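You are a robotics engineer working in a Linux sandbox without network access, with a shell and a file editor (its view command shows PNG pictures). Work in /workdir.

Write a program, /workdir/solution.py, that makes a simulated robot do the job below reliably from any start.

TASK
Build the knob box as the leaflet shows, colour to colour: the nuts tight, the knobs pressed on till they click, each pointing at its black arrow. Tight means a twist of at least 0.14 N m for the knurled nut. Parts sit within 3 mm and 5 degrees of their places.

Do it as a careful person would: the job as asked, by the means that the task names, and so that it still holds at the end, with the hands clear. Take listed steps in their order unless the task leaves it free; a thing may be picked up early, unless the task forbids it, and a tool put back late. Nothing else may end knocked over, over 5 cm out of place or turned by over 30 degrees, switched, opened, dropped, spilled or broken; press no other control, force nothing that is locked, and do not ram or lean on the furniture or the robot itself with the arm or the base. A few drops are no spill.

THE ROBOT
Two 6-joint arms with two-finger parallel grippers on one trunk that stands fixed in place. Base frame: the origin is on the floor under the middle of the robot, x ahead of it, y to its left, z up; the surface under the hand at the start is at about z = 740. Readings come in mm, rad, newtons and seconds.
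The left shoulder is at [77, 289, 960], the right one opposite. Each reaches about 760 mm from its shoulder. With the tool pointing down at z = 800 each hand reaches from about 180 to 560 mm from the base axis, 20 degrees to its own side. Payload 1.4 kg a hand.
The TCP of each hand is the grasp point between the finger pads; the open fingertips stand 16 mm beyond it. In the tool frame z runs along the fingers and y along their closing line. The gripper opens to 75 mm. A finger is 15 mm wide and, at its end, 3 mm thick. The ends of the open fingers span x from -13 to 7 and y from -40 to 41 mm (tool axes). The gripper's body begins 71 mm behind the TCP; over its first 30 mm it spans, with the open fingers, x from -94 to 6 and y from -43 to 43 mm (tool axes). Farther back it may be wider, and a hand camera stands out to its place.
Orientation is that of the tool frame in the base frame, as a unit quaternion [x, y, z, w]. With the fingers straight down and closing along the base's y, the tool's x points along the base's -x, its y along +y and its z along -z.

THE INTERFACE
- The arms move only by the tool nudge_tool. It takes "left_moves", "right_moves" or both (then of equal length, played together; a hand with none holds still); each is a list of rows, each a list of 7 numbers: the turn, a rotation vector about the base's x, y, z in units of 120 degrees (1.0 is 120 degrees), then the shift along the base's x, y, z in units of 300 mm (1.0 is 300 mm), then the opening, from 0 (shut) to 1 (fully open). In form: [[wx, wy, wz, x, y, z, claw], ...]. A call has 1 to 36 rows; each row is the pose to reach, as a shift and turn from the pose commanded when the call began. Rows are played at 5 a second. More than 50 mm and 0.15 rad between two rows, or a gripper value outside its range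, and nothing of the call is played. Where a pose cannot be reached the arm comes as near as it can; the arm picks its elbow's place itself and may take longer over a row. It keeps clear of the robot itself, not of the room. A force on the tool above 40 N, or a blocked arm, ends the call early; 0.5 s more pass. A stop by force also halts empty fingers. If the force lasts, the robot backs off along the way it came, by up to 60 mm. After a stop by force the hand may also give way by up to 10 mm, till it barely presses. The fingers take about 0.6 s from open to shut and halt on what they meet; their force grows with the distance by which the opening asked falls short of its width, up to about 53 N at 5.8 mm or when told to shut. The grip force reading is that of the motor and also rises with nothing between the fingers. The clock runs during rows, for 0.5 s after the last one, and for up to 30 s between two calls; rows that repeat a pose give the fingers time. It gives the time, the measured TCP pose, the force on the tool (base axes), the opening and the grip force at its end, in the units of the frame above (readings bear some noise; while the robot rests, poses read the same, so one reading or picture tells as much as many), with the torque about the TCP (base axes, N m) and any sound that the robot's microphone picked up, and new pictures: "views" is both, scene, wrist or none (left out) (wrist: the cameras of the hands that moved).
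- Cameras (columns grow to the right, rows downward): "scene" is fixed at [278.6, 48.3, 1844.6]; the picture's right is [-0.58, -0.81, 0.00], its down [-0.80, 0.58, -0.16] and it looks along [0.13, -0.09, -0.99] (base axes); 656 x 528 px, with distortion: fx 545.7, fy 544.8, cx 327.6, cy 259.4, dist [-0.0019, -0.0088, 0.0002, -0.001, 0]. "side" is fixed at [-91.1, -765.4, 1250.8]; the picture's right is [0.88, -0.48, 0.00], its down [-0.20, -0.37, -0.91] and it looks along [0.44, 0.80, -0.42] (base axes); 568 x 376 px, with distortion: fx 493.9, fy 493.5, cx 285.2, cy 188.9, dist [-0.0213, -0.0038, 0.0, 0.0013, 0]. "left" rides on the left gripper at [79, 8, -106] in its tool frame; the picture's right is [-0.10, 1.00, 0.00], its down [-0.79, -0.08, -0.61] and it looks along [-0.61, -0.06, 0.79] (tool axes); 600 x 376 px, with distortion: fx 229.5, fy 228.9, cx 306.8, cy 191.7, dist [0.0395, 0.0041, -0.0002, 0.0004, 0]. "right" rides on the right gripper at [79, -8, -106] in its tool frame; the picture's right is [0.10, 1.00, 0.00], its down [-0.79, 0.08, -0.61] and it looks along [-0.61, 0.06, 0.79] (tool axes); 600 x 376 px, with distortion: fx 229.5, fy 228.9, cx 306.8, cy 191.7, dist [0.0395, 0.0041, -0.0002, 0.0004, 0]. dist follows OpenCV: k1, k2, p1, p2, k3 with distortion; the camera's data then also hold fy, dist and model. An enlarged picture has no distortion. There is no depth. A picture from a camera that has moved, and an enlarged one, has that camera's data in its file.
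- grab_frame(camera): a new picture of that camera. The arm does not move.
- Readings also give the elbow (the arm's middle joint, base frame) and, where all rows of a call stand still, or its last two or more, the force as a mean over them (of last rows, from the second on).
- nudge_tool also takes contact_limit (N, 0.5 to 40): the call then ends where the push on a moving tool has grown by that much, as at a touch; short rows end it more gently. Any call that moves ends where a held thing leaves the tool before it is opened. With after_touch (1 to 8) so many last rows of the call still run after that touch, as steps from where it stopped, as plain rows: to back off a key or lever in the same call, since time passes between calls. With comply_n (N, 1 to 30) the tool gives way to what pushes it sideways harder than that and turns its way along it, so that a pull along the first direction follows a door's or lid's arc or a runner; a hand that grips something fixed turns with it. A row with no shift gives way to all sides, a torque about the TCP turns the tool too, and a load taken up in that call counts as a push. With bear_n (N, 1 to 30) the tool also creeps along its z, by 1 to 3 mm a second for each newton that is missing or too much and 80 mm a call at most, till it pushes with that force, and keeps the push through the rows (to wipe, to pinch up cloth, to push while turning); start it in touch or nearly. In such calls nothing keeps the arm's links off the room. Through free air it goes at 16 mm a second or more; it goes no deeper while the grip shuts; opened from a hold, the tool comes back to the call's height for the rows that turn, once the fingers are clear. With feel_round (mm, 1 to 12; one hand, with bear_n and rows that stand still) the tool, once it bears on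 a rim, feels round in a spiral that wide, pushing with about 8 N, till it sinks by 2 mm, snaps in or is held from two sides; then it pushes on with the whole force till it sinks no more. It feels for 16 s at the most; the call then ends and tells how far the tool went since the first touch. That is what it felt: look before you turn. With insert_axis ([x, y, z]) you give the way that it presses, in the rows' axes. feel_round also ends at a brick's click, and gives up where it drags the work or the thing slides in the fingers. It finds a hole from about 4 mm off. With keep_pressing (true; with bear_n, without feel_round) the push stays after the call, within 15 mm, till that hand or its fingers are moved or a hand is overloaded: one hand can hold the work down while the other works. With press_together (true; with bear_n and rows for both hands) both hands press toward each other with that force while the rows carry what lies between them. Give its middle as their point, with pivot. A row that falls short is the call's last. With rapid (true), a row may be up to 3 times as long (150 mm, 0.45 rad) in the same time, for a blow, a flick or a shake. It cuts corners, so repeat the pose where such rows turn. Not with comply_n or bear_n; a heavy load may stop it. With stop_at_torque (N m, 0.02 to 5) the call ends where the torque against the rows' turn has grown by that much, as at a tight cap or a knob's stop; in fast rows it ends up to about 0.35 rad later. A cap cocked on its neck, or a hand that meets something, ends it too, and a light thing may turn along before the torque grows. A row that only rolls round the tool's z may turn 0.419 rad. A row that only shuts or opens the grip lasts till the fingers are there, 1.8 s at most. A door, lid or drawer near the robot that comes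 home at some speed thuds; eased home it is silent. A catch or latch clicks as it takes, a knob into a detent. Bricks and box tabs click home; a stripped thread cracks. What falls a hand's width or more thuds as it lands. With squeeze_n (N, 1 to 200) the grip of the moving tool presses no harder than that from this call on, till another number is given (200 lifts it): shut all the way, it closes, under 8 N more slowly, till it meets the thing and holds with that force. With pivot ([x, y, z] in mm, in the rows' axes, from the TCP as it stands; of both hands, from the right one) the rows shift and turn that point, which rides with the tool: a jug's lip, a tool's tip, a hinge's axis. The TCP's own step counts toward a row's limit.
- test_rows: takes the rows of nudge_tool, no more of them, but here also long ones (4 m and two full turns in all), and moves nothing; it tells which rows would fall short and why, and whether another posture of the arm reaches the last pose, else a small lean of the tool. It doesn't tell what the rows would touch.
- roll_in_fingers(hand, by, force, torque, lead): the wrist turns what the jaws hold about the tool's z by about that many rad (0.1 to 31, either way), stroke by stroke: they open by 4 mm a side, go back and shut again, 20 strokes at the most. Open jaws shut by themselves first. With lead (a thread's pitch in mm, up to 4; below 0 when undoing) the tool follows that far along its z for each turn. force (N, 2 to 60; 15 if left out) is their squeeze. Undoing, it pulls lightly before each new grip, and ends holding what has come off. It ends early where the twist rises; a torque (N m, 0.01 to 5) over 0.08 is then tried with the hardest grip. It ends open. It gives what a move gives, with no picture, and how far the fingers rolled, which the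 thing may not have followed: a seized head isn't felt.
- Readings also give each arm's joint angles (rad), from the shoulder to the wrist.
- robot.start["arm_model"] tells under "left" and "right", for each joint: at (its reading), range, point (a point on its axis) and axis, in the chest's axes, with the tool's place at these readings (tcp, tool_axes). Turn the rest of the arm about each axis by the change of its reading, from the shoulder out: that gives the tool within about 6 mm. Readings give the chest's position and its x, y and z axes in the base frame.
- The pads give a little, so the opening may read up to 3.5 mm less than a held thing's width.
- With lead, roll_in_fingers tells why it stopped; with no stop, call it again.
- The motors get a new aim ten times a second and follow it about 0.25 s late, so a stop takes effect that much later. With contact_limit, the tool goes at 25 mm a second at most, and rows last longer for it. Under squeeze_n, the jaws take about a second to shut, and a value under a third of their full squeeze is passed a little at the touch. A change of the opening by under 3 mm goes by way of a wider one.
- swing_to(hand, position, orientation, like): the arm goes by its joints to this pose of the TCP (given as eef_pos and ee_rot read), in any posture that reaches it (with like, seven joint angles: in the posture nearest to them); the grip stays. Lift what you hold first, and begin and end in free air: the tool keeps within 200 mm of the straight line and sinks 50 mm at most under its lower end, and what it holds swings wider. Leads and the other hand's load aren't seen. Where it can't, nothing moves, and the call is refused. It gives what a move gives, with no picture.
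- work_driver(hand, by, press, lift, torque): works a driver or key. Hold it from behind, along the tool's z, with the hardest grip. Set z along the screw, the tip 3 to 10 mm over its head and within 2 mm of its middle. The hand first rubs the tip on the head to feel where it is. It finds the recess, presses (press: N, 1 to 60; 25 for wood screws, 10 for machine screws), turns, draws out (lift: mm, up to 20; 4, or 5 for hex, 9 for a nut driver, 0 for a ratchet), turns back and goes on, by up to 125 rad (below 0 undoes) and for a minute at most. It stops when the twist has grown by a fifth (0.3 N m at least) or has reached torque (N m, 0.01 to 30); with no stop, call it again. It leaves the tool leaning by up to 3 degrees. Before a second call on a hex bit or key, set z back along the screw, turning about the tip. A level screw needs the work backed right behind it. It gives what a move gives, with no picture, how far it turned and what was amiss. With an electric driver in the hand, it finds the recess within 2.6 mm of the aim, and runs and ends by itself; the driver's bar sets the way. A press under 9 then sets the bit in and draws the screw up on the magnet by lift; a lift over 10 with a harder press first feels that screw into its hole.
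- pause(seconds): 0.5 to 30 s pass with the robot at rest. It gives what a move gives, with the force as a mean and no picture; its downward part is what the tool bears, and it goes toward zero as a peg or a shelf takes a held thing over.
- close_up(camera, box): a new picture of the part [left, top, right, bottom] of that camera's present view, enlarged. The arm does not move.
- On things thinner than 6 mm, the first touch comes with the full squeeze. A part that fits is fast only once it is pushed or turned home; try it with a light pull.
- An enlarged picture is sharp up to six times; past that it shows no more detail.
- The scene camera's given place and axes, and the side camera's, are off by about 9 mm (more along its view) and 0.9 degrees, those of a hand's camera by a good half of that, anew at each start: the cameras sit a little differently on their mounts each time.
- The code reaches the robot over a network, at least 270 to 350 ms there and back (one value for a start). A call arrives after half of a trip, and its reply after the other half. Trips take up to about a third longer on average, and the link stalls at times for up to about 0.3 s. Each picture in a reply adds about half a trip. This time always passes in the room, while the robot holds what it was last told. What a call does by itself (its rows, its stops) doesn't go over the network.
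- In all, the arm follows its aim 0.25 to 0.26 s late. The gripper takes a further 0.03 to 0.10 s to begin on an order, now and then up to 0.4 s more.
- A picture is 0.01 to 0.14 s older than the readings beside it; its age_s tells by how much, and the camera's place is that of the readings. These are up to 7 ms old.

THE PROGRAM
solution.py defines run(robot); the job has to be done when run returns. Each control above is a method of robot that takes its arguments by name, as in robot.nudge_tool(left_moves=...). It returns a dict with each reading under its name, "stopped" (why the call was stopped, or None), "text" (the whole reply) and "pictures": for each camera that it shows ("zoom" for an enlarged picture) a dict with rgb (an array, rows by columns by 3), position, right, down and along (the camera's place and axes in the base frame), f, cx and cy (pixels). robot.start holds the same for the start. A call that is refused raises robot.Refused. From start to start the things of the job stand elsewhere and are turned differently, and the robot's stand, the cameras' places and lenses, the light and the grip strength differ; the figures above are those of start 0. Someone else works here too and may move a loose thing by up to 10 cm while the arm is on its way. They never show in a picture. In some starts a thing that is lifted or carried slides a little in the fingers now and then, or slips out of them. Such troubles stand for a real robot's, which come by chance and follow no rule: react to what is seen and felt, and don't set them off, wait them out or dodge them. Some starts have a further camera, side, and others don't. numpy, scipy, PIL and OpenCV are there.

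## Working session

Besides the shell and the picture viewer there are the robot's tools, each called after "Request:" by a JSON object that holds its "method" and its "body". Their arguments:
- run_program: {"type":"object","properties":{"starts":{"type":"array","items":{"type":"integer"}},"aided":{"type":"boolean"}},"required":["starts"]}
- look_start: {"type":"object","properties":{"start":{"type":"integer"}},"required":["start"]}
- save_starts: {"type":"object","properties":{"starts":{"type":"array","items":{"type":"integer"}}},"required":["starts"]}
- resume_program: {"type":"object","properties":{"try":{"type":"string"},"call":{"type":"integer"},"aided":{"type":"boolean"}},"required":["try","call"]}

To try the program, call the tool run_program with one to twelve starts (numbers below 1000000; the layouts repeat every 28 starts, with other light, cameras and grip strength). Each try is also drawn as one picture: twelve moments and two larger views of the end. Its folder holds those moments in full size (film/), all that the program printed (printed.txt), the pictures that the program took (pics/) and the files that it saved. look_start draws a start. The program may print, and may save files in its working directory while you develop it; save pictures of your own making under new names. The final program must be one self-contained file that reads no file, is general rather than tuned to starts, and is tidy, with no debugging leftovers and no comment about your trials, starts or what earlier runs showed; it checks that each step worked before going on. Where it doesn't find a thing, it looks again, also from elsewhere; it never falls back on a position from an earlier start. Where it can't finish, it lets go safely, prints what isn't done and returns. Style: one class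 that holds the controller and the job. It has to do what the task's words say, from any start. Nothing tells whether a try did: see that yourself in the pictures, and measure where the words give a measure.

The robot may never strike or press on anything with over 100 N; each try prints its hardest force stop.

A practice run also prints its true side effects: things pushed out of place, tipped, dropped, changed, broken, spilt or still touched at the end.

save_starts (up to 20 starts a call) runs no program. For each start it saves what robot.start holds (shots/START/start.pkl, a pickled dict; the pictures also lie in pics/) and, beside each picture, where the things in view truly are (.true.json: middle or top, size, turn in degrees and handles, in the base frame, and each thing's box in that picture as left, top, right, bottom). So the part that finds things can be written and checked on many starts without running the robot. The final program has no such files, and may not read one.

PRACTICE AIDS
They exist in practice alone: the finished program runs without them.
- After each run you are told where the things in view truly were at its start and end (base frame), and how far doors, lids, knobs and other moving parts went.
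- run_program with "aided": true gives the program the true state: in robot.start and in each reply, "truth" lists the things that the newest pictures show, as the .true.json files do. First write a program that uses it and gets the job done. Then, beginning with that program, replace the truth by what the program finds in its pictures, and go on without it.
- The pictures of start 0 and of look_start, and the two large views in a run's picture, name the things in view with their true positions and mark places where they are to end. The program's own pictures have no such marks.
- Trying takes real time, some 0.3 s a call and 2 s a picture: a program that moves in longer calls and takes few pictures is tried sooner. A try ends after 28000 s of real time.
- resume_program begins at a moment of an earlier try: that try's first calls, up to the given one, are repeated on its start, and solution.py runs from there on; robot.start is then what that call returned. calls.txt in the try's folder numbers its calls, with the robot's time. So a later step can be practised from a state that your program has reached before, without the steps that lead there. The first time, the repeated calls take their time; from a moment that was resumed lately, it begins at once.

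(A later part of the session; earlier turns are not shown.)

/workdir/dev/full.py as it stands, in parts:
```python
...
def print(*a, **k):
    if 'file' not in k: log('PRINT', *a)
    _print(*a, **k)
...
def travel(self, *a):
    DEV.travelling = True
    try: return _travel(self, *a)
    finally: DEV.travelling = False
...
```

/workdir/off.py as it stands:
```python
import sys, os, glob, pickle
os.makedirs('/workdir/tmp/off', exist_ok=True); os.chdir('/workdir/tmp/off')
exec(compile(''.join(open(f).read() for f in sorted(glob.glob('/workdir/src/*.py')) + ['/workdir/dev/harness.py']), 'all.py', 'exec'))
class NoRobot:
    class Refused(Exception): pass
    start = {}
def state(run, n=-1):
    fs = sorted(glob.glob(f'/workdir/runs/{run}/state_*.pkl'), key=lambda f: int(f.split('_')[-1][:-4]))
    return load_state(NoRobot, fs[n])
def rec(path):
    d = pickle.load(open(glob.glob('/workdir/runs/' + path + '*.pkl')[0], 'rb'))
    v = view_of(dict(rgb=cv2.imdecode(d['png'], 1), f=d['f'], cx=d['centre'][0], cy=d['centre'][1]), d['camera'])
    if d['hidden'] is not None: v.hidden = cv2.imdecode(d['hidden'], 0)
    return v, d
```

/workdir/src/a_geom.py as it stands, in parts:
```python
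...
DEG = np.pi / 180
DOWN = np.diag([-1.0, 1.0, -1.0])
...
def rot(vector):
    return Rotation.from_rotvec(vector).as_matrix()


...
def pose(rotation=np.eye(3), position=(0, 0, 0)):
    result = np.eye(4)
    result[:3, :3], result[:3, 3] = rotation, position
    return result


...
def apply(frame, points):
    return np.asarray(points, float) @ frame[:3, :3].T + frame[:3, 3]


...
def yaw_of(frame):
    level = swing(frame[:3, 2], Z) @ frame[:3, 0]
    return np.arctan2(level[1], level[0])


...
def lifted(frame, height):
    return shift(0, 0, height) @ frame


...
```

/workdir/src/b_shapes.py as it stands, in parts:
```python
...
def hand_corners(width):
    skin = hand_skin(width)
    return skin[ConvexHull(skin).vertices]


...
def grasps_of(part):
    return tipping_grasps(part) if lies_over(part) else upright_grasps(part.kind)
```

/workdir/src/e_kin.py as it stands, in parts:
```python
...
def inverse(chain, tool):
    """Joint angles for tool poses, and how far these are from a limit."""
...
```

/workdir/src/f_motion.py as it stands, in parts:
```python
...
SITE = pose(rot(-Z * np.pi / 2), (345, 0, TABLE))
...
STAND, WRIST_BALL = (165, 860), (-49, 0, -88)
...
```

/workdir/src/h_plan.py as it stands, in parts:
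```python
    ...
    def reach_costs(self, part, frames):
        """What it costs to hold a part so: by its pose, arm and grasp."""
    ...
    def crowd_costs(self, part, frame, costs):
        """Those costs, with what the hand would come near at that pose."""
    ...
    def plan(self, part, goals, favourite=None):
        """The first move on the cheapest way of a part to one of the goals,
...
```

Request:
{"method": "run_program", "body": {"starts": [115,128,58,140,147,153,154,155], "aided": true}}

```text
start 115: the program ran to its end; ended at 1445 s after 637 calls; force stops 0; side effects: none; picture: runs/038_start115/film.png
truly, at the start (base frame, mm): knob box case middle [342.0, -25.0, 752.0], turned -90.0 degrees; red potentiometer middle [642.0, 73.0, 769.0], turned -60.0 degrees; yellow potentiometer middle [593.0, 223.0, 769.0], turned -163.0 degrees; green potentiometer middle [391.0, 209.0, 765.0], turned 110.0 degrees; blue potentiometer middle [602.0, 280.0, 769.0], turned 44.0 degrees; front panel middle [543.0, -35.0, 758.0], turned -90.0 degrees; knurled nut middle [450.0, 208.0, 753.0], turned 33.0 degrees; red knob middle [524.0, -288.0, 758.0], turned -121.0 degrees; knurled nut middle [526.0, 294.0, 753.0], turned 37.0 degrees; yellow knob middle [313.0, -181.0, 749.0], turned -134.0 degrees; knurled nut middle [466.0, -325.0, 753.0], turned 87.0 degrees; green knob middle [394.0, -214.0, 753.0], turned 95.0 degrees; knurled nut middle [519.0, -352.0, 753.0], turned 59.0 degrees; blue knob middle [503.0, -197.0, 758.0], turned -110.0 degrees; knob project board middle [555.0, -35.0, 748.0], turned -90.0 degrees
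truly, at the end (base frame, mm): knob box case middle [342.0, -25.0, 752.0], turned -90.0 degrees; red potentiometer middle [341.0, 59.0, 768.0], turned -91.0 degrees; yellow potentiometer middle [341.0, 3.0, 768.0], turned -91.0 degrees; green potentiometer middle [341.0, -53.0, 768.0], turned -90.0 degrees; blue potentiometer middle [340.0, -109.0, 768.0], turned -91.0 degrees; front panel middle [335.0, -32.0, 782.0], turned -88.0 degrees; knurled nut middle [450.0, 208.0, 753.0], turned 33.0 degrees; red knob middle [524.0, -288.0, 758.0], turned -121.0 degrees; knurled nut middle [526.0, 294.0, 753.0], turned 37.0 degrees; yellow knob middle [313.0, -181.0, 749.0], turned -134.0 degrees; knurled nut middle [466.0, -325.0, 753.0], turned 87.0 degrees; green knob middle [394.0, -214.0, 753.0], turned 95.0 degrees; knurled nut middle [519.0, -352.0, 753.0], turned 59.0 degrees; blue knob middle [503.0, -197.0, 758.0], turned -110.0 degrees; blue wiping cloth middle [525.0, -538.0, 754.0], its own corners [[651.0, -649.0, 741.0], [653.0, -458.0, 741.0], [401.0, -447.0, 741.0], [395.0, -606.0, 741.0]], 45% lying open
Mishap: dropped
Mishap: the case is not found
Mishap: the case is not found
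Mishap: the case is not found
Mishap: the case is not found
Mishap: the case is not found
Not done: fitting the panel, fitting the red nut, fitting the yellow nut, fitting the green nut, fitting the blue nut, fitting the red knob, fitting the yellow knob, fitting the green knob, fitting the blue knob

start 128: the program ran to its end; ended at 586 s after 318 calls; force stops 0; side effects: none; picture: runs/038_start128/film.png
truly, at the start (base frame, mm): knob box case middle [414.0, 36.0, 757.0], turned 49.0 degrees; red potentiometer middle [663.0, -10.0, 769.0], turned 78.0 degrees; yellow potentiometer middle [477.0, 316.0, 769.0], turned -156.0 degrees; green potentiometer middle [395.0, 178.0, 760.0], turned -13.0 degrees; blue potentiometer middle [584.0, 348.0, 769.0], turned -93.0 degrees; front panel middle [593.0, 15.0, 758.0], turned -90.0 degrees; knurled nut middle [448.0, 371.0, 748.0], turned -95.0 degrees; red knob middle [553.0, -205.0, 758.0], turned -55.0 degrees; knurled nut middle [604.0, 305.0, 753.0], turned 73.0 degrees; yellow knob middle [392.0, -118.0, 749.0], turned 64.0 degrees; knurled nut middle [538.0, -280.0, 753.0], turned 19.0 degrees; green knob middle [464.0, -191.0, 758.0], turned 3.0 degrees; knurled nut middle [597.0, -233.0, 753.0], turned -46.0 degrees; blue knob middle [553.0, -147.0, 758.0], turned -110.0 degrees; blue wiping cloth middle [575.0, -488.0, 754.0], its own corners [[701.0, -599.0, 741.0], [703.0, -408.0, 741.0], [451.0, -397.0, 741.0], [445.0, -556.0, 741.0]], 45% lying open; knob project board middle [605.0, 15.0, 748.0], turned -90.0 degrees
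truly, at the end (base frame, mm): knob box case middle [347.0, 3.0, 752.0], turned -91.0 degrees; red potentiometer middle [347.0, 88.0, 768.0], turned -90.0 degrees; yellow potentiometer middle [346.0, 32.0, 768.0], turned -89.0 degrees; green potentiometer middle [345.0, -24.0, 768.0], turned -90.0 degrees; blue potentiometer middle [345.0, -80.0, 768.0], turned -90.0 degrees; front panel middle [348.0, 3.0, 765.0], turned -91.0 degrees; knurled nut middle [448.0, 371.0, 748.0], turned -95.0 degrees; red knob middle [553.0, -205.0, 758.0], turned -55.0 degrees; knurled nut middle [604.0, 305.0, 753.0], turned 73.0 degrees; yellow knob middle [334.0, -216.0, 749.0], turned 58.0 degrees; knurled nut middle [538.0, -280.0, 753.0], turned 19.0 degrees; green knob middle [464.0, -191.0, 758.0], turned 3.0 degrees; knurled nut middle [597.0, -233.0, 753.0], turned -46.0 degrees; blue knob middle [553.0, -147.0, 758.0], turned -110.0 degrees
Mishap: dropped
The box is built.

start 58: the program ran to its end; ended at 614 s after 343 calls; force stops 0; side effects: none; picture: runs/038_start58/film.png
truly, at the start (base frame, mm): knob box case middle [402.0, 72.0, 756.0], turned -165.0 degrees; red potentiometer middle [393.0, 167.0, 760.0], turned -124.0 degrees; yellow potentiometer middle [474.0, 481.0, 760.0], turned 141.0 degrees; green potentiometer middle [328.0, 237.0, 760.0], turned -156.0 degrees; blue potentiometer middle [656.0, 217.0, 769.0], turned 118.0 degrees; front panel middle [593.0, 115.0, 758.0], turned -90.0 degrees; knurled nut middle [472.0, 395.0, 753.0], turned 22.0 degrees; red knob middle [574.0, -107.0, 758.0], turned -76.0 degrees; knurled nut middle [537.0, 336.0, 753.0], turned -41.0 degrees; yellow knob middle [516.0, -46.0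, 758.0], turned 171.0 degrees; knurled nut middle [444.0, -154.0, 751.0], turned 87.0 degrees; green knob middle [317.0, -26.0, 749.0], turned 64.0 degrees; knurled nut middle [553.0, -163.0, 753.0], turned -90.0 degrees; blue knob middle [593.0, -49.0, 758.0], turned 22.0 degrees; blue wiping cloth middle [575.0, -388.0, 754.0], its own corners [[701.0, -499.0, 741.0], [703.0, -308.0, 741.0], [451.0, -297.0, 741.0], [445.0, -455.0, 741.0]], 45% lying open; knob project board middle [605.0, 115.0, 748.0], turned -90.0 degrees
truly, at the end (base frame, mm): knob box case middle [344.0, 0.0, 752.0], turned -90.0 degrees; red potentiometer middle [343.0, 84.0, 768.0], turned -89.0 degrees; yellow potentiometer middle [343.0, 28.0, 768.0], turned -90.0 degrees; green potentiometer middle [342.0, -28.0, 768.0], turned -90.0 degrees; blue potentiometer middle [342.0, -84.0, 768.0], turned -90.0 degrees; front panel middle [344.0, 0.0, 765.0], turned -90.0 degrees; knurled nut middle [472.0, 395.0, 753.0], turned 22.0 degrees; red knob middle [574.0, -107.0, 758.0], turned -76.0 degrees; knurled nut middle [537.0, 336.0, 753.0], turned -41.0 degrees; yellow knob middle [516.0, -46.0, 758.0], turned 171.0 degrees; knurled nut middle [444.0, -154.0, 751.0], turned 87.0 degrees; green knob middle [292.0, 181.0, 749.0], turned 91.0 degrees; knurled nut middle [553.0, -163.0, 753.0], turned -90.0 degrees; blue knob middle [593.0, -49.0, 758.0], turned 22.0 degrees; blue wiping cloth middle [575.0, -388.0, 754.0], its own corners [[701.0, -499.0, 741.0], [703.0, -308.0, 741.0], [451.0, -297.0, 741.0], [445.0, -455.0, 741.0]], 45% lying open
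Mishap: stopped in row 18 (right hand): the held thing left the tool; the commanded pose is now the measured one
Mishap: dropped
The box is built.

start 140: the program ran to its end; ended at 619 s after 321 calls; force stops 0; side effects: none; picture: runs/038_start140/film.png
truly, at the start (base frame, mm): knob box case middle [257.0, -121.0, 752.0], turned 89.0 degrees; red potentiometer middle [619.0, -12.0, 769.0], turned 114.0 degrees; yellow potentiometer middle [454.0, 312.0, 769.0], turned -178.0 degrees; green potentiometer middle [474.0, 213.0, 769.0], turned -127.0 degrees; blue potentiometer middle [326.0, 101.0, 760.0], turned 108.0 degrees; front panel middle [543.0, 65.0, 758.0], turned -90.0 degrees; knurled nut middle [465.0, 375.0, 753.0], turned -90.0 degrees; red knob middle [565.0, -124.0, 758.0], turned 179.0 degrees; knurled nut middle [623.0, 304.0, 753.0], turned -105.0 degrees; yellow knob middle [446.0, -69.0, 758.0], turned -70.0 degrees; knurled nut middle [447.0, -211.0, 753.0], turned -90.0 degrees; green knob middle [445.0, -153.0, 758.0], turned -20.0 degrees; knurled nut middle [488.0, -259.0, 753.0], turned -144.0 degrees; blue knob middle [502.0, -105.0, 758.0], turned 129.0 degrees; blue wiping cloth middle [525.0, -438.0, 754.0], its own corners [[651.0, -549.0, 741.0], [653.0, -358.0, 741.0], [401.0, -347.0, 741.0], [395.0, -506.0, 741.0]], 45% lying open; knob project board middle [555.0, 65.0, 748.0], turned -90.0 degrees
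truly, at the end (base frame, mm): knob box case middle [354.0, 3.0, 752.0], turned -90.0 degrees; red potentiometer middle [353.0, 88.0, 768.0], turned -90.0 degrees; yellow potentiometer middle [352.0, 31.0, 768.0], turned -90.0 degrees; green potentiometer middle [352.0, -24.0, 768.0], turned -90.0 degrees; blue potentiometer middle [352.0, -81.0, 768.0], turned -90.0 degrees; front panel middle [354.0, 3.0, 765.0], turned -91.0 degrees; knurled nut middle [465.0, 375.0, 753.0], turned -90.0 degrees; red knob middle [565.0, -124.0, 758.0], turned 179.0 degrees; knurled nut middle [623.0, 304.0, 753.0], turned -105.0 degrees; yellow knob middle [446.0, -69.0, 758.0], turned -70.0 degrees; knurled nut middle [447.0, -211.0, 753.0], turned -90.0 degrees; green knob middle [445.0, -153.0, 758.0], turned -20.0 degrees; knurled nut middle [488.0, -259.0, 753.0], turned -144.0 degrees; blue knob middle [502.0, -105.0, 758.0], turned 129.0 degrees; blue wiping cloth middle [525.0, -438.0, 754.0], its own corners [[651.0, -549.0, 741.0], [653.0, -358.0, 741.0], [401.0, -347.0, 741.0], [395.0, -506.0, 741.0]], 45% lying open
Mishap: stopped in row 13 (left hand): the held thing left the tool; the commanded pose is now the measured one
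Mishap: dropped
The box is built.

start 147: the program ran to its end; ended at 824 s after 427 calls; force stops 0; side effects: none; picture: runs/038_start147/film.png
truly, at the start (base frame, mm): knob box case middle [629.0, 41.0, 761.0], turned -91.0 degrees; red potentiometer middle [362.0, 144.0, 760.0], turned 132.0 degrees; yellow potentiometer middle [471.0, 165.0, 769.0], turned -45.0 degrees; green potentiometer middle [392.0, 335.0, 765.0], turned -142.0 degrees; blue potentiometer middle [610.0, 227.0, 769.0], turned 172.0 degrees; front panel middle [543.0, 65.0, 758.0], turned -90.0 degrees; knurled nut middle [460.0, 343.0, 753.0], turned -90.0 degrees; red knob middle [503.0, -155.0, 758.0], turned -55.0 degrees; knurled nut middle [603.0, 321.0, 753.0], turned 50.0 degrees; yellow knob middle [332.0, -35.0, 749.0], turned -127.0 degrees; knurled nut middle [447.0, -250.0, 753.0], turned -9.0 degrees; green knob middle [271.0, -59.0, 749.0], turned -27.0 degrees; knurled nut middle [558.0, -185.0, 753.0], turned 176.0 degrees; blue knob middle [484.0, -82.0, 758.0], turned -57.0 degrees; blue wiping cloth middle [525.0, -438.0, 754.0], its own corners [[651.0, -549.0, 741.0], [653.0, -358.0, 741.0], [401.0, -347.0, 741.0], [395.0, -506.0, 741.0]], 45% lying open; knob project board middle [555.0, 65.0, 748.0], turned -90.0 degrees
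truly, at the end (base frame, mm): knob box case middle [343.0, 4.0, 752.0], turned -90.0 degrees; red potentiometer middle [342.0, 88.0, 768.0], turned -90.0 degrees; yellow potentiometer middle [341.0, 31.0, 768.0], turned -90.0 degrees; green potentiometer middle [341.0, -25.0, 768.0], turned -90.0 degrees; blue potentiometer middle [341.0, -81.0, 768.0], turned -90.0 degrees; front panel middle [343.0, 3.0, 765.0], turned -90.0 degrees; knurled nut middle [460.0, 343.0, 753.0], turned -90.0 degrees; red knob middle [503.0, -155.0, 758.0], turned -55.0 degrees; knurled nut middle [603.0, 321.0, 753.0], turned 50.0 degrees; yellow knob middle [335.0, -219.0, 749.0], turned -147.0 degrees; knurled nut middle [447.0, -250.0, 753.0], turned -9.0 degrees; green knob middle [271.0, -59.0, 749.0], turned -27.0 degrees; knurled nut middle [558.0, -185.0, 753.0], turned 176.0 degrees; blue knob middle [484.0, -82.0, 758.0], turned -57.0 degrees; blue wiping cloth middle [525.0, -438.0, 754.0], its own corners [[651.0, -549.0, 741.0], [653.0, -358.0, 741.0], [401.0, -347.0, 741.0], [395.0, -506.0, 741.0]], 45% lying open
Mishap: dropped
Mishap: the panel does not go down
The box is built.

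start 153: the program ran to its end; ended at 667 s after 352 calls; force stops 0; side effects: none; picture: runs/038_start153/film.png
truly, at the start (base frame, mm): knob box case middle [379.0, 52.0, 752.0], turned 96.0 degrees; red potentiometer middle [503.0, -16.0, 769.0], turned -89.0 degrees; yellow potentiometer middle [686.0, 71.0, 769.0], turned 68.0 degrees; green potentiometer middle [626.0, 234.0, 769.0], turned 45.0 degrees; blue potentiometer middle [529.0, 344.0, 769.0], turned -40.0 degrees; front panel middle [593.0, 15.0, 758.0], turned -90.0 degrees; knurled nut middle [451.0, 267.0, 750.0], turned -158.0 degrees; red knob middle [584.0, -237.0, 758.0], turned -99.0 degrees; knurled nut middle [565.0, 295.0, 753.0], turned -90.0 degrees; yellow knob middle [502.0, -152.0, 758.0], turned 175.0 degrees; knurled nut middle [419.0, -292.0, 744.0], turned 178.0 degrees; green knob middle [486.0, -247.0, 758.0], turned -110.0 degrees; knurled nut middle [625.0, -311.0, 753.0], turned -32.0 degrees; blue knob middle [553.0, -147.0, 758.0], turned -110.0 degrees; knob project board middle [605.0, 15.0, 748.0], turned -90.0 degrees
truly, at the end (base frame, mm): knob box case middle [338.0, 1.0, 752.0], turned -90.0 degrees; red potentiometer middle [336.0, 85.0, 768.0], turned -90.0 degrees; yellow potentiometer middle [337.0, 29.0, 768.0], turned -89.0 degrees; green potentiometer middle [337.0, -27.0, 768.0], turned -89.0 degrees; blue potentiometer middle [337.0, -83.0, 768.0], turned -89.0 degrees; front panel middle [338.0, 1.0, 765.0], turned -89.0 degrees; knurled nut middle [451.0, 267.0, 750.0], turned -158.0 degrees; red knob middle [584.0, -237.0, 758.0], turned -99.0 degrees; knurled nut middle [565.0, 295.0, 753.0], turned -90.0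 degrees; yellow knob middle [502.0, -152.0, 758.0], turned 175.0 degrees; knurled nut middle [419.0, -292.0, 744.0], turned 178.0 degrees; green knob middle [486.0, -247.0, 758.0], turned -110.0 degrees; knurled nut middle [625.0, -311.0, 753.0], turned -32.0 degrees; blue knob middle [553.0, -147.0, 758.0], turned -110.0 degrees
Mishap: the case is not where it was
Mishap: dropped
The box is built.

start 154: the program ran to its end; ended at 802 s after 273 calls; force stops 0; side effects: none; picture: runs/038_start154/film.png
truly, at the start (base frame, mm): knob box case middle [641.0, 144.0, 761.0], turned 100.0 degrees; red potentiometer middle [537.0, 479.0, 769.0], turned -131.0 degrees; yellow potentiometer middle [298.0, 247.0, 760.0], turned 35.0 degrees; green potentiometer middle [549.0, 356.0, 769.0], turned 25.0 degrees; blue potentiometer middle [334.0, 166.0, 760.0], turned -87.0 degrees; front panel middle [543.0, 165.0, 758.0], turned -90.0 degrees; knurled nut middle [415.0, 416.0, 753.0], turned -12.0 degrees; red knob middle [554.0, -13.0, 758.0], turned 55.0 degrees; knurled nut middle [425.0, 561.0, 744.0], turned -43.0 degrees; yellow knob middle [332.0, 59.0, 749.0], turned -161.0 degrees; knurled nut middle [437.0, -95.0, 753.0], turned -55.0 degrees; green knob middle [476.0, -41.0, 758.0], turned 76.0 degrees; knurled nut middle [536.0, -126.0, 753.0], turned -48.0 degrees; blue knob middle [503.0, 3.0, 758.0], turned -110.0 degrees; blue wiping cloth middle [525.0, -338.0, 754.0], its own corners [[651.0, -449.0, 741.0], [653.0, -258.0, 741.0], [401.0, -247.0, 741.0], [395.0, -406.0, 741.0]], 45% lying open; knob project board middle [555.0, 165.0, 748.0], turned -90.0 degrees
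truly, at the end (base frame, mm): knob box case middle [219.0, 27.0, 752.0], turned 62.0 degrees; red potentiometer middle [537.0, 479.0, 769.0], turned -131.0 degrees; yellow potentiometer middle [298.0, 247.0, 760.0], turned 35.0 degrees; green potentiometer middle [549.0, 356.0, 769.0], turned 25.0 degrees; blue potentiometer middle [334.0, 166.0, 760.0], turned -87.0 degrees; front panel middle [543.0, 165.0, 758.0], turned -90.0 degrees; knurled nut middle [415.0, 416.0, 753.0], turned -12.0 degrees; red knob middle [554.0, -13.0, 758.0], turned 55.0 degrees; knurled nut middle [425.0, 561.0, 744.0], turned -43.0 degrees; yellow knob middle [366.0, 224.0, 749.0], turned -149.0 degrees; knurled nut middle [437.0, -95.0, 753.0], turned -55.0 degrees; green knob middle [476.0, -41.0, 758.0], turned 76.0 degrees; knurled nut middle [536.0, -126.0, 753.0], turned -48.0 degrees; blue knob middle [503.0, 3.0, 758.0], turned -110.0 degrees; blue wiping cloth middle [525.0, -338.0, 754.0], its own corners [[651.0, -449.0, 741.0], [653.0, -258.0, 741.0], [401.0, -247.0, 741.0], [395.0, -406.0, 741.0]], 45% lying open; knob project board middle [555.0, 165.0, 748.0], turned -90.0 degrees
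Mishap: the case is not where it was
Mishap: the left arm fell short
Mishap: the left arm fell short
Mishap: the left arm fell short
Mishap: the left arm fell short
Mishap: the left arm fell short
Not done: standing the case ready, fitting the red pot, fitting the yellow pot, fitting the green pot, fitting the blue pot, fitting the panel, fitting the red nut, fitting the yellow nut, fitting the green nut, fitting the blue nut, fitting the red knob, fitting the yellow knob, fitting the green knob, fitting the blue knob

start 155: the program ran to its end; ended at 576 s after 327 calls; force stops 0; side effects: none; picture: runs/038_start155/film.png
truly, at the start (base frame, mm): knob box case middle [500.0, 15.0, 761.0], turned -90.0 degrees; red potentiometer middle [503.0, 205.0, 769.0], turned -15.0 degrees; yellow potentiometer middle [609.0, 255.0, 769.0], turned -51.0 degrees; green potentiometer middle [305.0, 124.0, 760.0], turned -104.0 degrees; blue potentiometer middle [687.0, 113.0, 769.0], turned 85.0 degrees; front panel middle [593.0, 15.0, 758.0], turned -90.0 degrees; knurled nut middle [444.0, 349.0, 750.0], turned -83.0 degrees; red knob middle [542.0, -258.0, 758.0], turned 174.0 degrees; knurled nut middle [531.0, 352.0, 753.0], turned 7.0 degrees; yellow knob middle [386.0, -105.0, 749.0], turned 2.0 degrees; knurled nut middle [471.0, -283.0, 753.0], turned -107.0 degrees; green knob middle [367.0, -193.0, 749.0], turned -167.0 degrees; knurled nut middle [567.0, -303.0, 753.0], turned 96.0 degrees; blue knob middle [599.0, -182.0, 758.0], turned -129.0 degrees; blue wiping cloth middle [575.0, -488.0, 754.0], its own corners [[701.0, -599.0, 741.0], [703.0, -408.0, 741.0], [451.0, -397.0, 741.0], [445.0, -556.0, 741.0]], 45% lying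 open; knob project board middle [605.0, 15.0, 748.0], turned -90.0 degrees
truly, at the end (base frame, mm): knob box case middle [342.0, 8.0, 752.0], turned -90.0 degrees; red potentiometer middle [341.0, 92.0, 768.0], turned -91.0 degrees; yellow potentiometer middle [341.0, 36.0, 768.0], turned -91.0 degrees; green potentiometer middle [341.0, -20.0, 768.0], turned -92.0 degrees; blue potentiometer middle [341.0, -76.0, 768.0], turned -91.0 degrees; front panel middle [342.0, 8.0, 765.0], turned -90.0 degrees; knurled nut middle [444.0, 349.0, 750.0], turned -83.0 degrees; red knob middle [542.0, -258.0, 758.0], turned 174.0 degrees; knurled nut middle [531.0, 352.0, 753.0], turned 7.0 degrees; yellow knob middle [313.0, -216.0, 749.0], turned -2.0 degrees; knurled nut middle [471.0, -283.0, 753.0], turned -107.0 degrees; green knob middle [367.0, -193.0, 749.0], turned -167.0 degrees; knurled nut middle [567.0, -303.0, 753.0], turned 96.0 degrees; blue knob middle [599.0, -182.0, 758.0], turned -129.0 degrees; blue wiping cloth middle [575.0, -488.0, 754.0], its own corners [[701.0, -599.0, 741.0], [703.0, -408.0, 741.0], [451.0, -397.0, 741.0], [445.0, -556.0, 741.0]], 45% lying open
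Mishap: dropped
The box is built.
```

```bash
cd /workdir && grep -n "STEP prepare_case" -A400 runs/038_start154/log.txt | grep -vE "withdraw|survey $|site_case|line_up|CHECK" | cut -c1-420 | sed -n 14,66p; grep -n "DROPPED" -A40 runs/038_start115/log.txt | grep -E "DROP|SURVEY|CHECK" | cut -c1-200 | head -4
```

```text
61-[73 182]    travel left [367.8 221.6 782.3] miss [ 0.5 -1.  -0.2 -0.2 -0.  -0.2]
62-[76 186]    lower [-0.9  0.9  5.2] (-1.9 -1.1 z1.7 F2) (-1.7 0.2 z1.4 F4) rot [ 0.1 -0.3  0.3]
63-[78 188]    grip left (40,) 39.9 F [-0.  -0.3  0.4]
64-[79 190]  relocate case 
65-[79 190]   pick case 
66-[79 190]    plan case left lean 34 w 30 final False [345.   0. 740.] yaw90.0 tilt0.0
67-[81 195]    travel left [641.2 141.3 821. ] miss [ 0.4  0.2  1.1  0.3  0.2 -0. ]
68-[82 195]    find 0082_104 case s0.84 m1.14 n888 t0.44 d [ 1.  -0.9 -0.7  0.2  0.2  0.1] [645.1 140.7 749.3] yaw100.1 tilt0.6 0.5s
69-[82 195]    plan case left lean 34 w 30 final False [345.   0. 740.] yaw90.0 tilt0.0
70-[89 204]    lower [-0.1  0.3  2.9] (-0.1 0.4 z0.3 F1) (0.1 -0.1 z-1.0 F2) (0.4 -0.4 z-1.8 F3) (1.0 -0.4 z-1.5 F3) (0.9 -0.4 z-2.0 F4) (1.4 -0.5 z-2.4 F5) rot [0.  0.4 0. ]
71-[90 205]    grip left (18, 200) 30.8 F [-3.   1.4  3.5]
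72-[90 205]   put_down left 
73-[91 210]    travel left [343.7   0.1 788.8] miss [ 9.  -6.1  8.9 -1.1 -1.8 -0. ]
74-[95 214]    lower [-4.9  3.   3.1] (-4.8 2.6 z2.1 F-1) (-3.8 2.4 z1.4 F-0) (-3.1 2.2 z1.1 F5) rot [-0.8 -1.1  0.4]
75-[97 217]    grip left (46,) 45.8 F [-0.3  0.2  0.7]
76-[98 218]   pick case 
77-[98 218]    plan case right lean 0 w 60 final False [305.   0. 740.] yaw60.0 tilt0.0
78-[99 223]    travel left [210. 330. 960.] miss [ 0.6  1.7 -0.5  0.1  0.2  0.2]
79-[100 227]    travel right [345.    0.  807.5] miss [-0.3 -1.5 -1.3 -0.3 -0.1 -0.2]
80-[101 227]    find 0101_105 case s0.74 m1.13 n878 t0.42 d [-5.4  5.   1.4  0.2  0.2 -0.7] [339.6   5.  741.4] yaw89.3 tilt0.3 0.8s
81-[101 227]    plan case right lean 0 w 60 final False [305.   0. 740.] yaw60.0 tilt0.0
82-[102 231]    settle [ 1.1  0.6  0.6  0.3 -0.4  0.1]
83-[103 232]    grip right (48, 200) 60.0 F [-0.2 -1.1  1.7]
84-[103 232]   put_down right 
85-[104 236]    travel right [305.1   0.1 787.5] miss [ 2.4  0.6  6.2  0.5 -0.   0. ]
86-[111 243]    lower [-2.5 -0.   2.8] (-2.2 0.2 z2.5 F-4) (-2.1 0.6 z2.4 F-4) (-1.8 0.9 z2.1 F0) (-1.8 0.7 z1.9 F1) (-1.8 0.4 z1.6 F3) (-1.7 0.3 z1.4 F4) rot [-0.  -0.5 -0.2]
87-[113 246]    grip right (75.0,) 75.0 F [0.  0.3 0.1]
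88-[114 247]   pick case 
89-[114 247]    plan case left lean 0 w 60 final True [345.   0. 740.] yaw-90.0 tilt0.0
90-[115 252]    travel right [ 210. -330.  960.] miss [ 0.2  2.8 -1.6  0.8  0.2 -0.1]
91-[116 256]    travel left [305.    0.  807.5] miss [ 2.2  0.3  0.9  0.6 -0.5 -0.2]
92-[117 256]    find 0117_106 case s0.07 m0.05 n696 t-0.00 d [-30.4   6.8   0.6   2.7  11.4   2.8] [274.6   6.8 740.6] yaw62.9 tilt11.7 0.5s
93-[117 256]    find 0117_107 case s0.09 m0.08 n666 t-0.00 d [-43.    4.8  -7.6   6.2  17.2   1.4] [262.    4.8 732.4] yaw61.5 tilt18.3 1.6s
94-[117 256]    ERR pick the case is not where it was
95-[117 256] PRINT Mishap: the case is not where it was
97-[118 263]  travel left [210. 330. 960.] miss [ 1.7 -0.5 -1.  -0.5  0.5  0.1]
99-[145 359]  travel left [289.  255.1 867.9] miss [ 0.8 -0.2  1.  -0.1 -0.3 -0.3]
100-[146 359] SURVEY case 222 25 y62 t1; red pot 543 474 y-131 t0; yellow pot 298 247 y35 t0; green pot 550 358 y25 t0; blue pot 341 163 y-87 t0; panel 546 162 y-90 t1; red nut 418 414 y-60 t8; yellow nut 440 -98 y-0 t1; green nut 428 560 y-0 t12; blue nut 540 -129 y-0 t0; red knob 557 -16 y54 t1; yellow knob 370 221 y-149 t5; green knob 479 -44 y75 t1; blue knob 506 -0 y-110 t1
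103-[146 359]  relocate case 
104-[146 359]   pick case 
105-[146 359]    plan case left lean -10 w 60 final True [345.   0. 740.] yaw-90.0 tilt0.0
106-[147 364]     NOTE nudge_tool ["left hand out of reach, approached as far as the arm can: row 15 (row 15: the arm would meet the robot's body; short by 11.0 mm and 0.0 rad)"]
107-[148 365]     ERR travel the left arm fell short
108-[148 365] PRINT Mishap: the left arm fell short
110-[149 369]  travel left [210. 330. 960.] miss [ 1.   0.  -0.4 -0.2  0.2  0.1]
112-[177 478]  travel left [283.  293.4 880.2] miss [ 1.2 -0.4  0.9  0.1 -0.3  0. ]
113-[178 478] SURVEY case 222 25 y62 t1; red pot 543 474 y-131 t0; yellow pot 299 248 y36 t0; green pot 550 358 y25 t0; blue pot 341 163 y-87 t0; panel 546 162 y-90 t1; red nut 418 414 y-31 t9; yellow nut 440 -98 y-0 t1; green nut 428 560 y0 t12; blue nut 540 -129 y-0 t0; red knob 557 -16 y54 t1; yellow knob 370 221 y-149 t5; green knob 479 -44 y75 t1; blue knob 506 -0 y-109 t1
116-[178 478]  relocate case 
117-[178 478]   pick case 
118-[178 478]    plan case left lean -10 w 60 final True [345.   0. 740.] yaw-90.0 tilt0.0
119-[179 483]     NOTE nudge_tool ["left hand out of reach, approached as far as the arm can: row 14 (row 14: the arm would meet the robot's body; short by 3.0 mm and 0.0 rad)"]
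120-[180 484]     ERR travel the left arm fell short
121-[180 484] PRINT Mishap: the left arm fell short
173:[225 414]   DROPPED panel row 14 of 16 [342.0, -41.3, 826.5]
184-[310 576] SURVEY case NONE; panel 332 -35 y-87 t56; red nut 446 209 y0 t2; yellow nut 515 -352 y0 t1; green nut 522 295 y-0 t1; blue nut 462 -325 y0 t1; red knob 520 -288 y-121 t1; yellow knob 308
185-[310 576] CHECK 81 calls BAD knob box case [342.0, -25.0, 752.0] t0 off 999; ok panel [335.0, -32.0, 782.0] t56; ok green knob [394.0, -214.0, 753.0] t27
195-[392 774] SURVEY case NONE; panel 332 -35 y-87 t56; red nut 446 209 y0 t2; yellow nut 515 -352 y0 t0; green nut 462 -325 y0 t1; blue nut 522 295 y-0 t0; red knob 520 -288 y-121 t1; yellow knob 308
```

View /workdir/runs/038_start154/film.png

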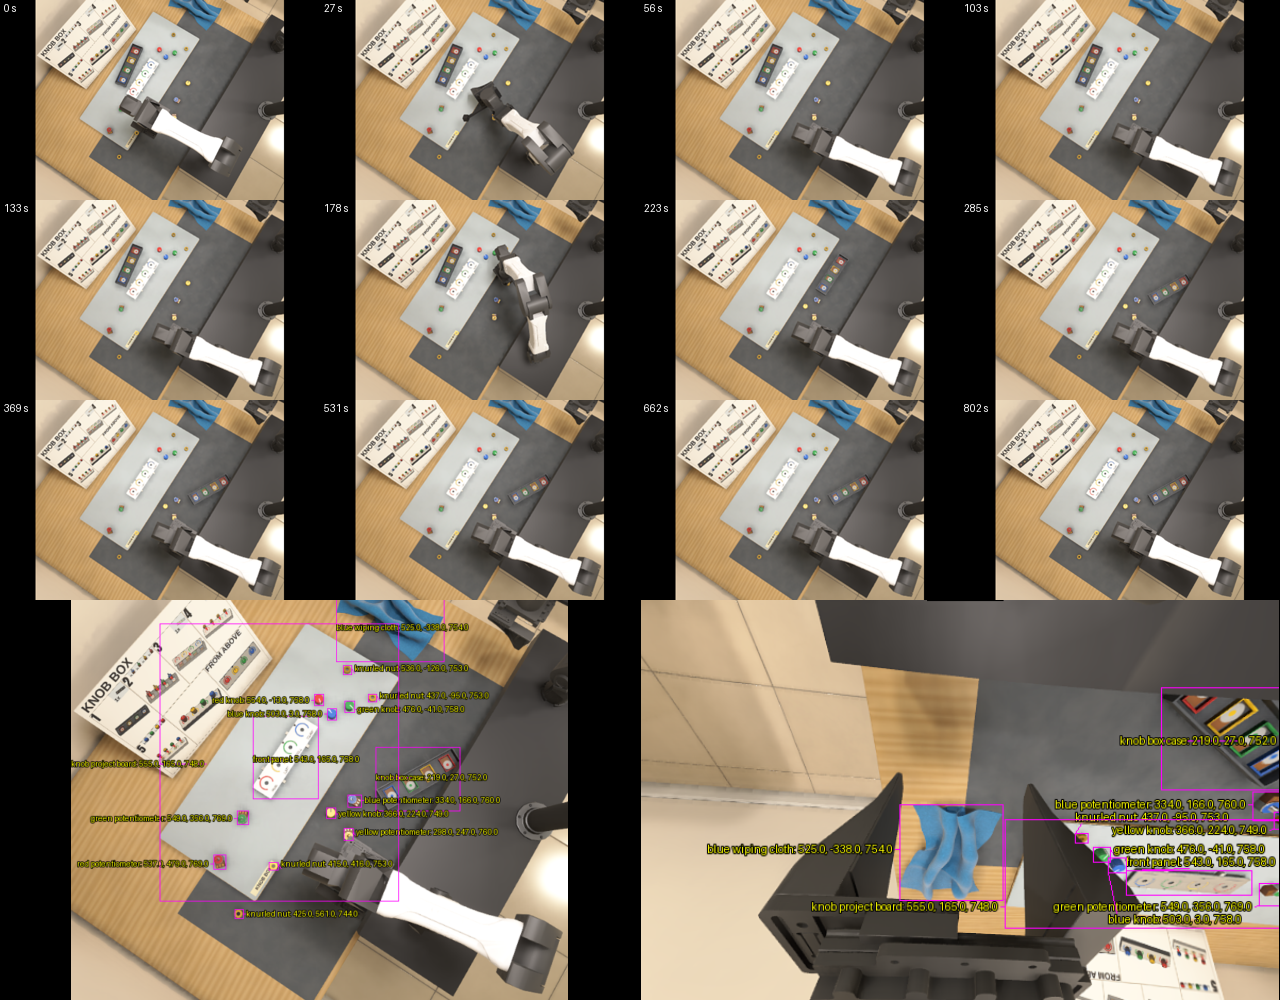

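```bash
cd /workdir && export OMP_NUM_THREADS=1 OPENBLAS_NUM_THREADS=1 && grep -n "def hand_corners" -B24 -A10 src/b_shapes.py | cut -c1-120; grep -n "def straight" -B12 -A8 src/*.py | cut -c1-120; grep -h "NOTE" runs/038_start154/log.txt | cut -c1-220; grep -ln test_rows dev/*.py; cat > tmp/p154.py <<'E'
exec(open('/workdir/off.py').read())
b=state('038_start154')
p=b.case;p.pose=pose(rot(Z*62*DEG),(222,25,740))
b.knobs[1].pose=pose(np.eye(3),(370,221,740))
g=grasps_of(p)
m=b.plan(p,[SITE]);t=p.pose@m.grasp.tool
print(m.arm.name,m.index,m.grasp.lean,t.round(2))
def clear(tool):
    pts=apply(tool,np.vstack([hand_corners(40),WRIST_BALL]));s=np.hypot(np.maximum(pts[:,0]-165,0),np.maximum(pts[:,2]-860,0))
    return s[-1].round(),s[:-1].min().round(),pts[s[:-1].argmin()].round()
def follow(arm,path,*a,**k):
    for i,T in enumerate(path): print(i+1,T[:3,3],round(yaw_of(T)/DEG),clear(T),inverse(arm.chain,T)[0])
b.follow=follow;b.swing=lambda *a:0
m.arm.tool=pose(DOWN,(210,330,960))
b.travel(m.arm,lifted(t,45),75)
print(clear(t))
c=b.crowd_costs(p,p.pose,b.reach_costs(p,[p.pose])[0])
for a in (0,1):
  for i in np.argsort(c[a])[:8]:
    if np.isfinite(c[a,i]): print(a,i,g[i].lean,g[i].width,round(c[a,i],1),(p.pose@g[i].tool)[:3,3],round(yaw_of(p.pose@g[i].tool)/DEG),clear(p.pose@g[i].tool))
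E
python3 tmp/p154.py
```

```text
167-
168-def fingers_form(width):
169-    edges = [lines(finger_outline(width, side)[1:-1], [20, 14, 6, 26, 26])
170-             for side in (-1, 1)]
171-    return form_of(edges, [block(-1, 1, -1, 1, -1, 1)])
172-
173-
174-@cache
175-def hand_skin(width):
176-    """Points on the gripper and its camera, in the tool frame."""
177-    points = []
178-    for z in TIP - np.array([0, 3, 6, 10, 14, 19, 25, 32, 40, 50, 60]):
179-        back = np.interp(z, [-45, -30, TIP], [-94, -45, -5.5])
180-        thick = np.interp(z, [-45, -12, TIP], [21, 7.6, 2.8])
181-        points += product(np.linspace(back, 6, int((6 - back) / 6) + 2),
182-                          [s * (width / 2 + t) for s in (-1, 1)
183-                           for t in (0, thick)], [z])
184-    points += product(np.linspace(-94, 6, 8), np.linspace(-43, 43, 7), [-60])
185-    for x, z in ((70, -114), (90, -99), (104, -119)):
186-        points += [(x, y, z) for y in (-20, -7, 7, 20)]
187-    return np.array(points, float)
188-
189-
190-@cache
191:def hand_corners(width):
192-    skin = hand_skin(width)
193-    return skin[ConvexHull(skin).vertices]
194-
195-
196-def distance_to(form, frame, points):
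197-    """The least distance from the points to a form's solids."""
198-    local = apply(inv(frame), points)
199-    local = local[norm(local - form.middle, axis=1) < form.reach + 40, None]
200-    if not len(local):
201-        return 40.0
src/a_geom.py-99-
src/a_geom.py-100-def eased(length):
src/a_geom.py-101-    """Shares of a way that is so many rows long, gentle at both ends."""
src/a_geom.py-102-    rows = np.arange(1, int(length) + 4)
src/a_geom.py-103-    pace = np.minimum(np.minimum(rows, rows[::-1]), 3)
src/a_geom.py-104-    return np.cumsum(pace) / pace.sum()
src/a_geom.py-105-
src/a_geom.py-106-
src/a_geom.py-107-def rows_for(step):
src/a_geom.py-108-    return max(norm(step[:3]) / 42, norm(step[3:]) / 0.13)
src/a_geom.py-109-
src/a_geom.py-110-
src/a_geom.py:111:def straight(start, goal):
src/a_geom.py-112-    step = gap(goal, start)
src/a_geom.py-113-    return [moved(start, step * share) for share in eased(rows_for(step))]
[147 364]     NOTE nudge_tool ["left hand out of reach, approached as far as the arm can: row 15 (row 15: the arm would meet the robot's body; short by 11.0 mm and 0.0 rad)"]
[179 483]     NOTE nudge_tool ["left hand out of reach, approached as far as the arm can: row 14 (row 14: the arm would meet the robot's body; short by 3.0 mm and 0.0 rad)"]
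[211 590]    NOTE nudge_tool ["left hand out of reach, approached as far as the arm can: row 2 (row 2: the arm would meet the robot's body; short by 6.0 mm and 0.0 rad)"]
[241 694]     NOTE nudge_tool ["left hand out of reach, approached as far as the arm can: row 14 (row 14: the arm would meet the robot's body; short by 6.0 mm and 0.0 rad)"]
[271 797]     NOTE nudge_tool ["left hand out of reach, approached as far as the arm can: row 18 (row 18: the arm would meet the robot's body; short by 9.0 mm and 0.0 rad)"]
dev/y1.py
left 8 -10 [[ -0.5  -0.9  -0.1 221.8]
 [ -0.9   0.5  -0.1  24.6]
 [  0.2   0.   -1.  763.3]
 [  0.    0.    0.    1. ]]
1 [215.4 320.7 957.5] -129 (np.float64(210.0), np.float64(94.0), array([209., 343., 943.])) [-0.1 -0.3  2.2  1.3  1.6 -0.2]
2 [225.4 301.2 952.6] -142 (np.float64(211.0), np.float64(93.0), array([217., 323., 938.])) [-0.1 -0.3  2.2  1.2  1.5 -0. ]
3 [238.2 269.5 945.2] -161 (np.float64(211.0), np.float64(93.0), array([227., 290., 930.])) [ 0.1 -0.2  2.1  1.2  1.5  0.2]
4 [247.7 235.6 937.7] 179 (np.float64(209.0), np.float64(93.0), array([234., 254., 922.])) [ 0.2 -0.2  2.1  1.1  1.5  0.5]
5 [253.7 200.2 930.1] 160 (np.float64(204.0), np.float64(91.0), array([238., 216., 914.])) [ 0.3 -0.1  2.1  1.1  1.5  0.7]
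6 [255.8 163.8 922.4] 140 (np.float64(197.0), np.float64(86.0), array([238., 178., 907.])) [ 0.4 -0.1  2.1  1.   1.5  0.9]
7 [253.8 127.4 914.5] 121 (np.float64(187.0), np.float64(79.0), array([234., 139., 899.])) [ 0.5 -0.   2.1  1.   1.5  1.2]
8 [247.4  91.5 906.2] 101 (np.float64(174.0), np.float64(68.0), array([226., 100., 891.])) [0.6 0.  2.1 0.9 1.4 1.4]
9 [236.8  57.  897.5] 82 (np.float64(157.0), np.float64(54.0), array([214.,  63., 883.])) [0.7 0.1 2.1 0.9 1.4 1.6]
10 [227.3  35.1 891.3] 69 (np.float64(144.0), np.float64(42.0), array([204.,  39., 878.])) [0.8 0.1 2.1 0.9 1.4 1.8]
11 [221.8  24.6 888.2] 62 (np.float64(137.0), np.float64(36.0), array([198.,  28., 875.])) [0.8 0.1 2.1 0.9 1.4 1.8]
12 [221.8  24.6 874.9] 62 (np.float64(127.0), np.float64(33.0), array([198.,  28., 862.])) [0.8 0.1 2.1 0.8 1.4 1.8]
13 [221.8  24.6 848.2] 62 (np.float64(109.0), np.float64(33.0), array([198.,  28., 835.])) [0.8 0.2 2.2 0.7 1.4 1.8]
14 [221.8  24.6 821.6] 62 (np.float64(95.0), np.float64(23.0), array([187.,  46., 867.])) [0.8 0.3 2.2 0.6 1.4 1.8]
15 [221.8  24.6 808.3] 62 (np.float64(91.0), np.float64(22.0), array([187.,  46., 854.])) [0.8 0.3 2.3 0.5 1.4 1.8]
(np.float64(87.0), np.float64(17.0), array([171., -29., 876.]))
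0 30 -10 60 2.5 [233.5  46.7 763.3] 62 (np.float64(98.0), np.float64(24.0), array([182.,  -7., 876.]))
0 8 -10 60 2.5 [221.8  24.6 763.3] 62 (np.float64(87.0), np.float64(17.0), array([171., -29., 876.]))
0 9 -20 60 3.8 [221.7  24.4 763.7] 62 (np.float64(92.0), np.float64(25.0), array([190.,  52., 808.]))
0 31 -20 60 3.8 [233.4  46.5 763.7] 62 (np.float64(104.0), np.float64(37.0), array([202.,  74., 808.]))
0 85 -10 30 5.2 [221.6  25.2 765.8] -28 (np.float64(113.0), np.float64(19.0), array([149.,  41., 879.]))
0 60 40 60 5.3 [236.   51.2 763. ] -118 (np.float64(80.0), np.float64(15.0), array([180.,  33., 858.]))
0 10 -30 60 6.1 [223.   26.8 763.6] 62 (np.float64(99.0), np.float64(30.0), array([195.,  62., 806.]))
0 32 -30 60 6.2 [234.7  48.9 763.6] 62 (np.float64(110.0), np.float64(42.0), array([207.,  84., 806.]))
1 8 -10 60 1.4 [221.8  24.6 763.3] 62 (np.float64(87.0), np.float64(17.0), array([171., -29., 876.]))
1 30 -10 60 1.8 [233.5  46.7 763.3] 62 (np.float64(98.0), np.float64(24.0), array([182.,  -7., 876.]))
1 9 -20 60 4.0 [221.7  24.4 763.7] 62 (np.float64(92.0), np.float64(25.0), array([190.,  52., 808.]))
1 85 -10 30 5.7 [221.6  25.2 765.8] -28 (np.float64(113.0), np.float64(19.0), array([149.,  41., 879.]))
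1 86 -20 30 7.2 [221.4  25.3 766.2] -28 (np.float64(124.0), np.float64(30.0), array([167.,  31., 890.]))
1 87 -30 30 9.7 [223.8  24.  766.1] -28 (np.float64(135.0), np.float64(37.0), array([202.,  10., 756.]))
1 73 50 30 12.5 [228.4  21.6 764.4] 152 (np.float64(95.0), np.float64(22.0), array([187.,  -3., 866.]))
```

```bash
cd /workdir && cat dev/y1.py; for d in runs/03[0-3]*; do grep -l test_rows $d/solution.py 2>/dev/null; done | head; grep -h "robot's body" runs/0[23]*/log.txt | wc -l; grep -l "robot's body" runs/03[3-8]*/log.txt
```

```text
def run(robot):
    b = DEV.b = KnobBoxBuilder(robot); rng = np.random.default_rng(1); out = []
    for arm in b.arms: b.park(arm)
    for arm in b.arms:
        origin = forward(arm.nominal, arm.aim)
        while sum(o[0] == arm.name for o in out) < (700 if arm.side > 0 else 300):
            p = rng.uniform((170, -220, 745), (380, 150, 900)); p[2] = 745 + (p[2] - 745) ** 2 / 155; p[1] *= arm.side
            w = p - arm.chain.foot; lean = rng.uniform(-10, 50) * DEG * (rng.random() > .25)
            T = pose(rot(Z * (np.arctan2(w[1], w[0]) + rng.uniform(-110, 110) * DEG)) @ DOWN @ rot(-Y * lean), p)
            q, m = inverse(arm.nominal, T)
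            if m < .05: continue
            qs = np.linspace(arm.aim, q, 4)[1:]
            s = np.array([gap(t, origin) for t in forward(arm.nominal, qs)])
            r = robot.test_rows(**{arm.name + '_moves': np.c_[s[:, 3:] / (120 * DEG), s[:, :3] / 300, np.full(len(s), .5)].tolist()})
            out.append((arm.name, T, q, r['text']))
    pickle.dump((out, [a.nominal for a in b.arms], robot.start['arm_model']), open('body.pkl', 'wb'))
96
runs/038_start154/log.txt
```

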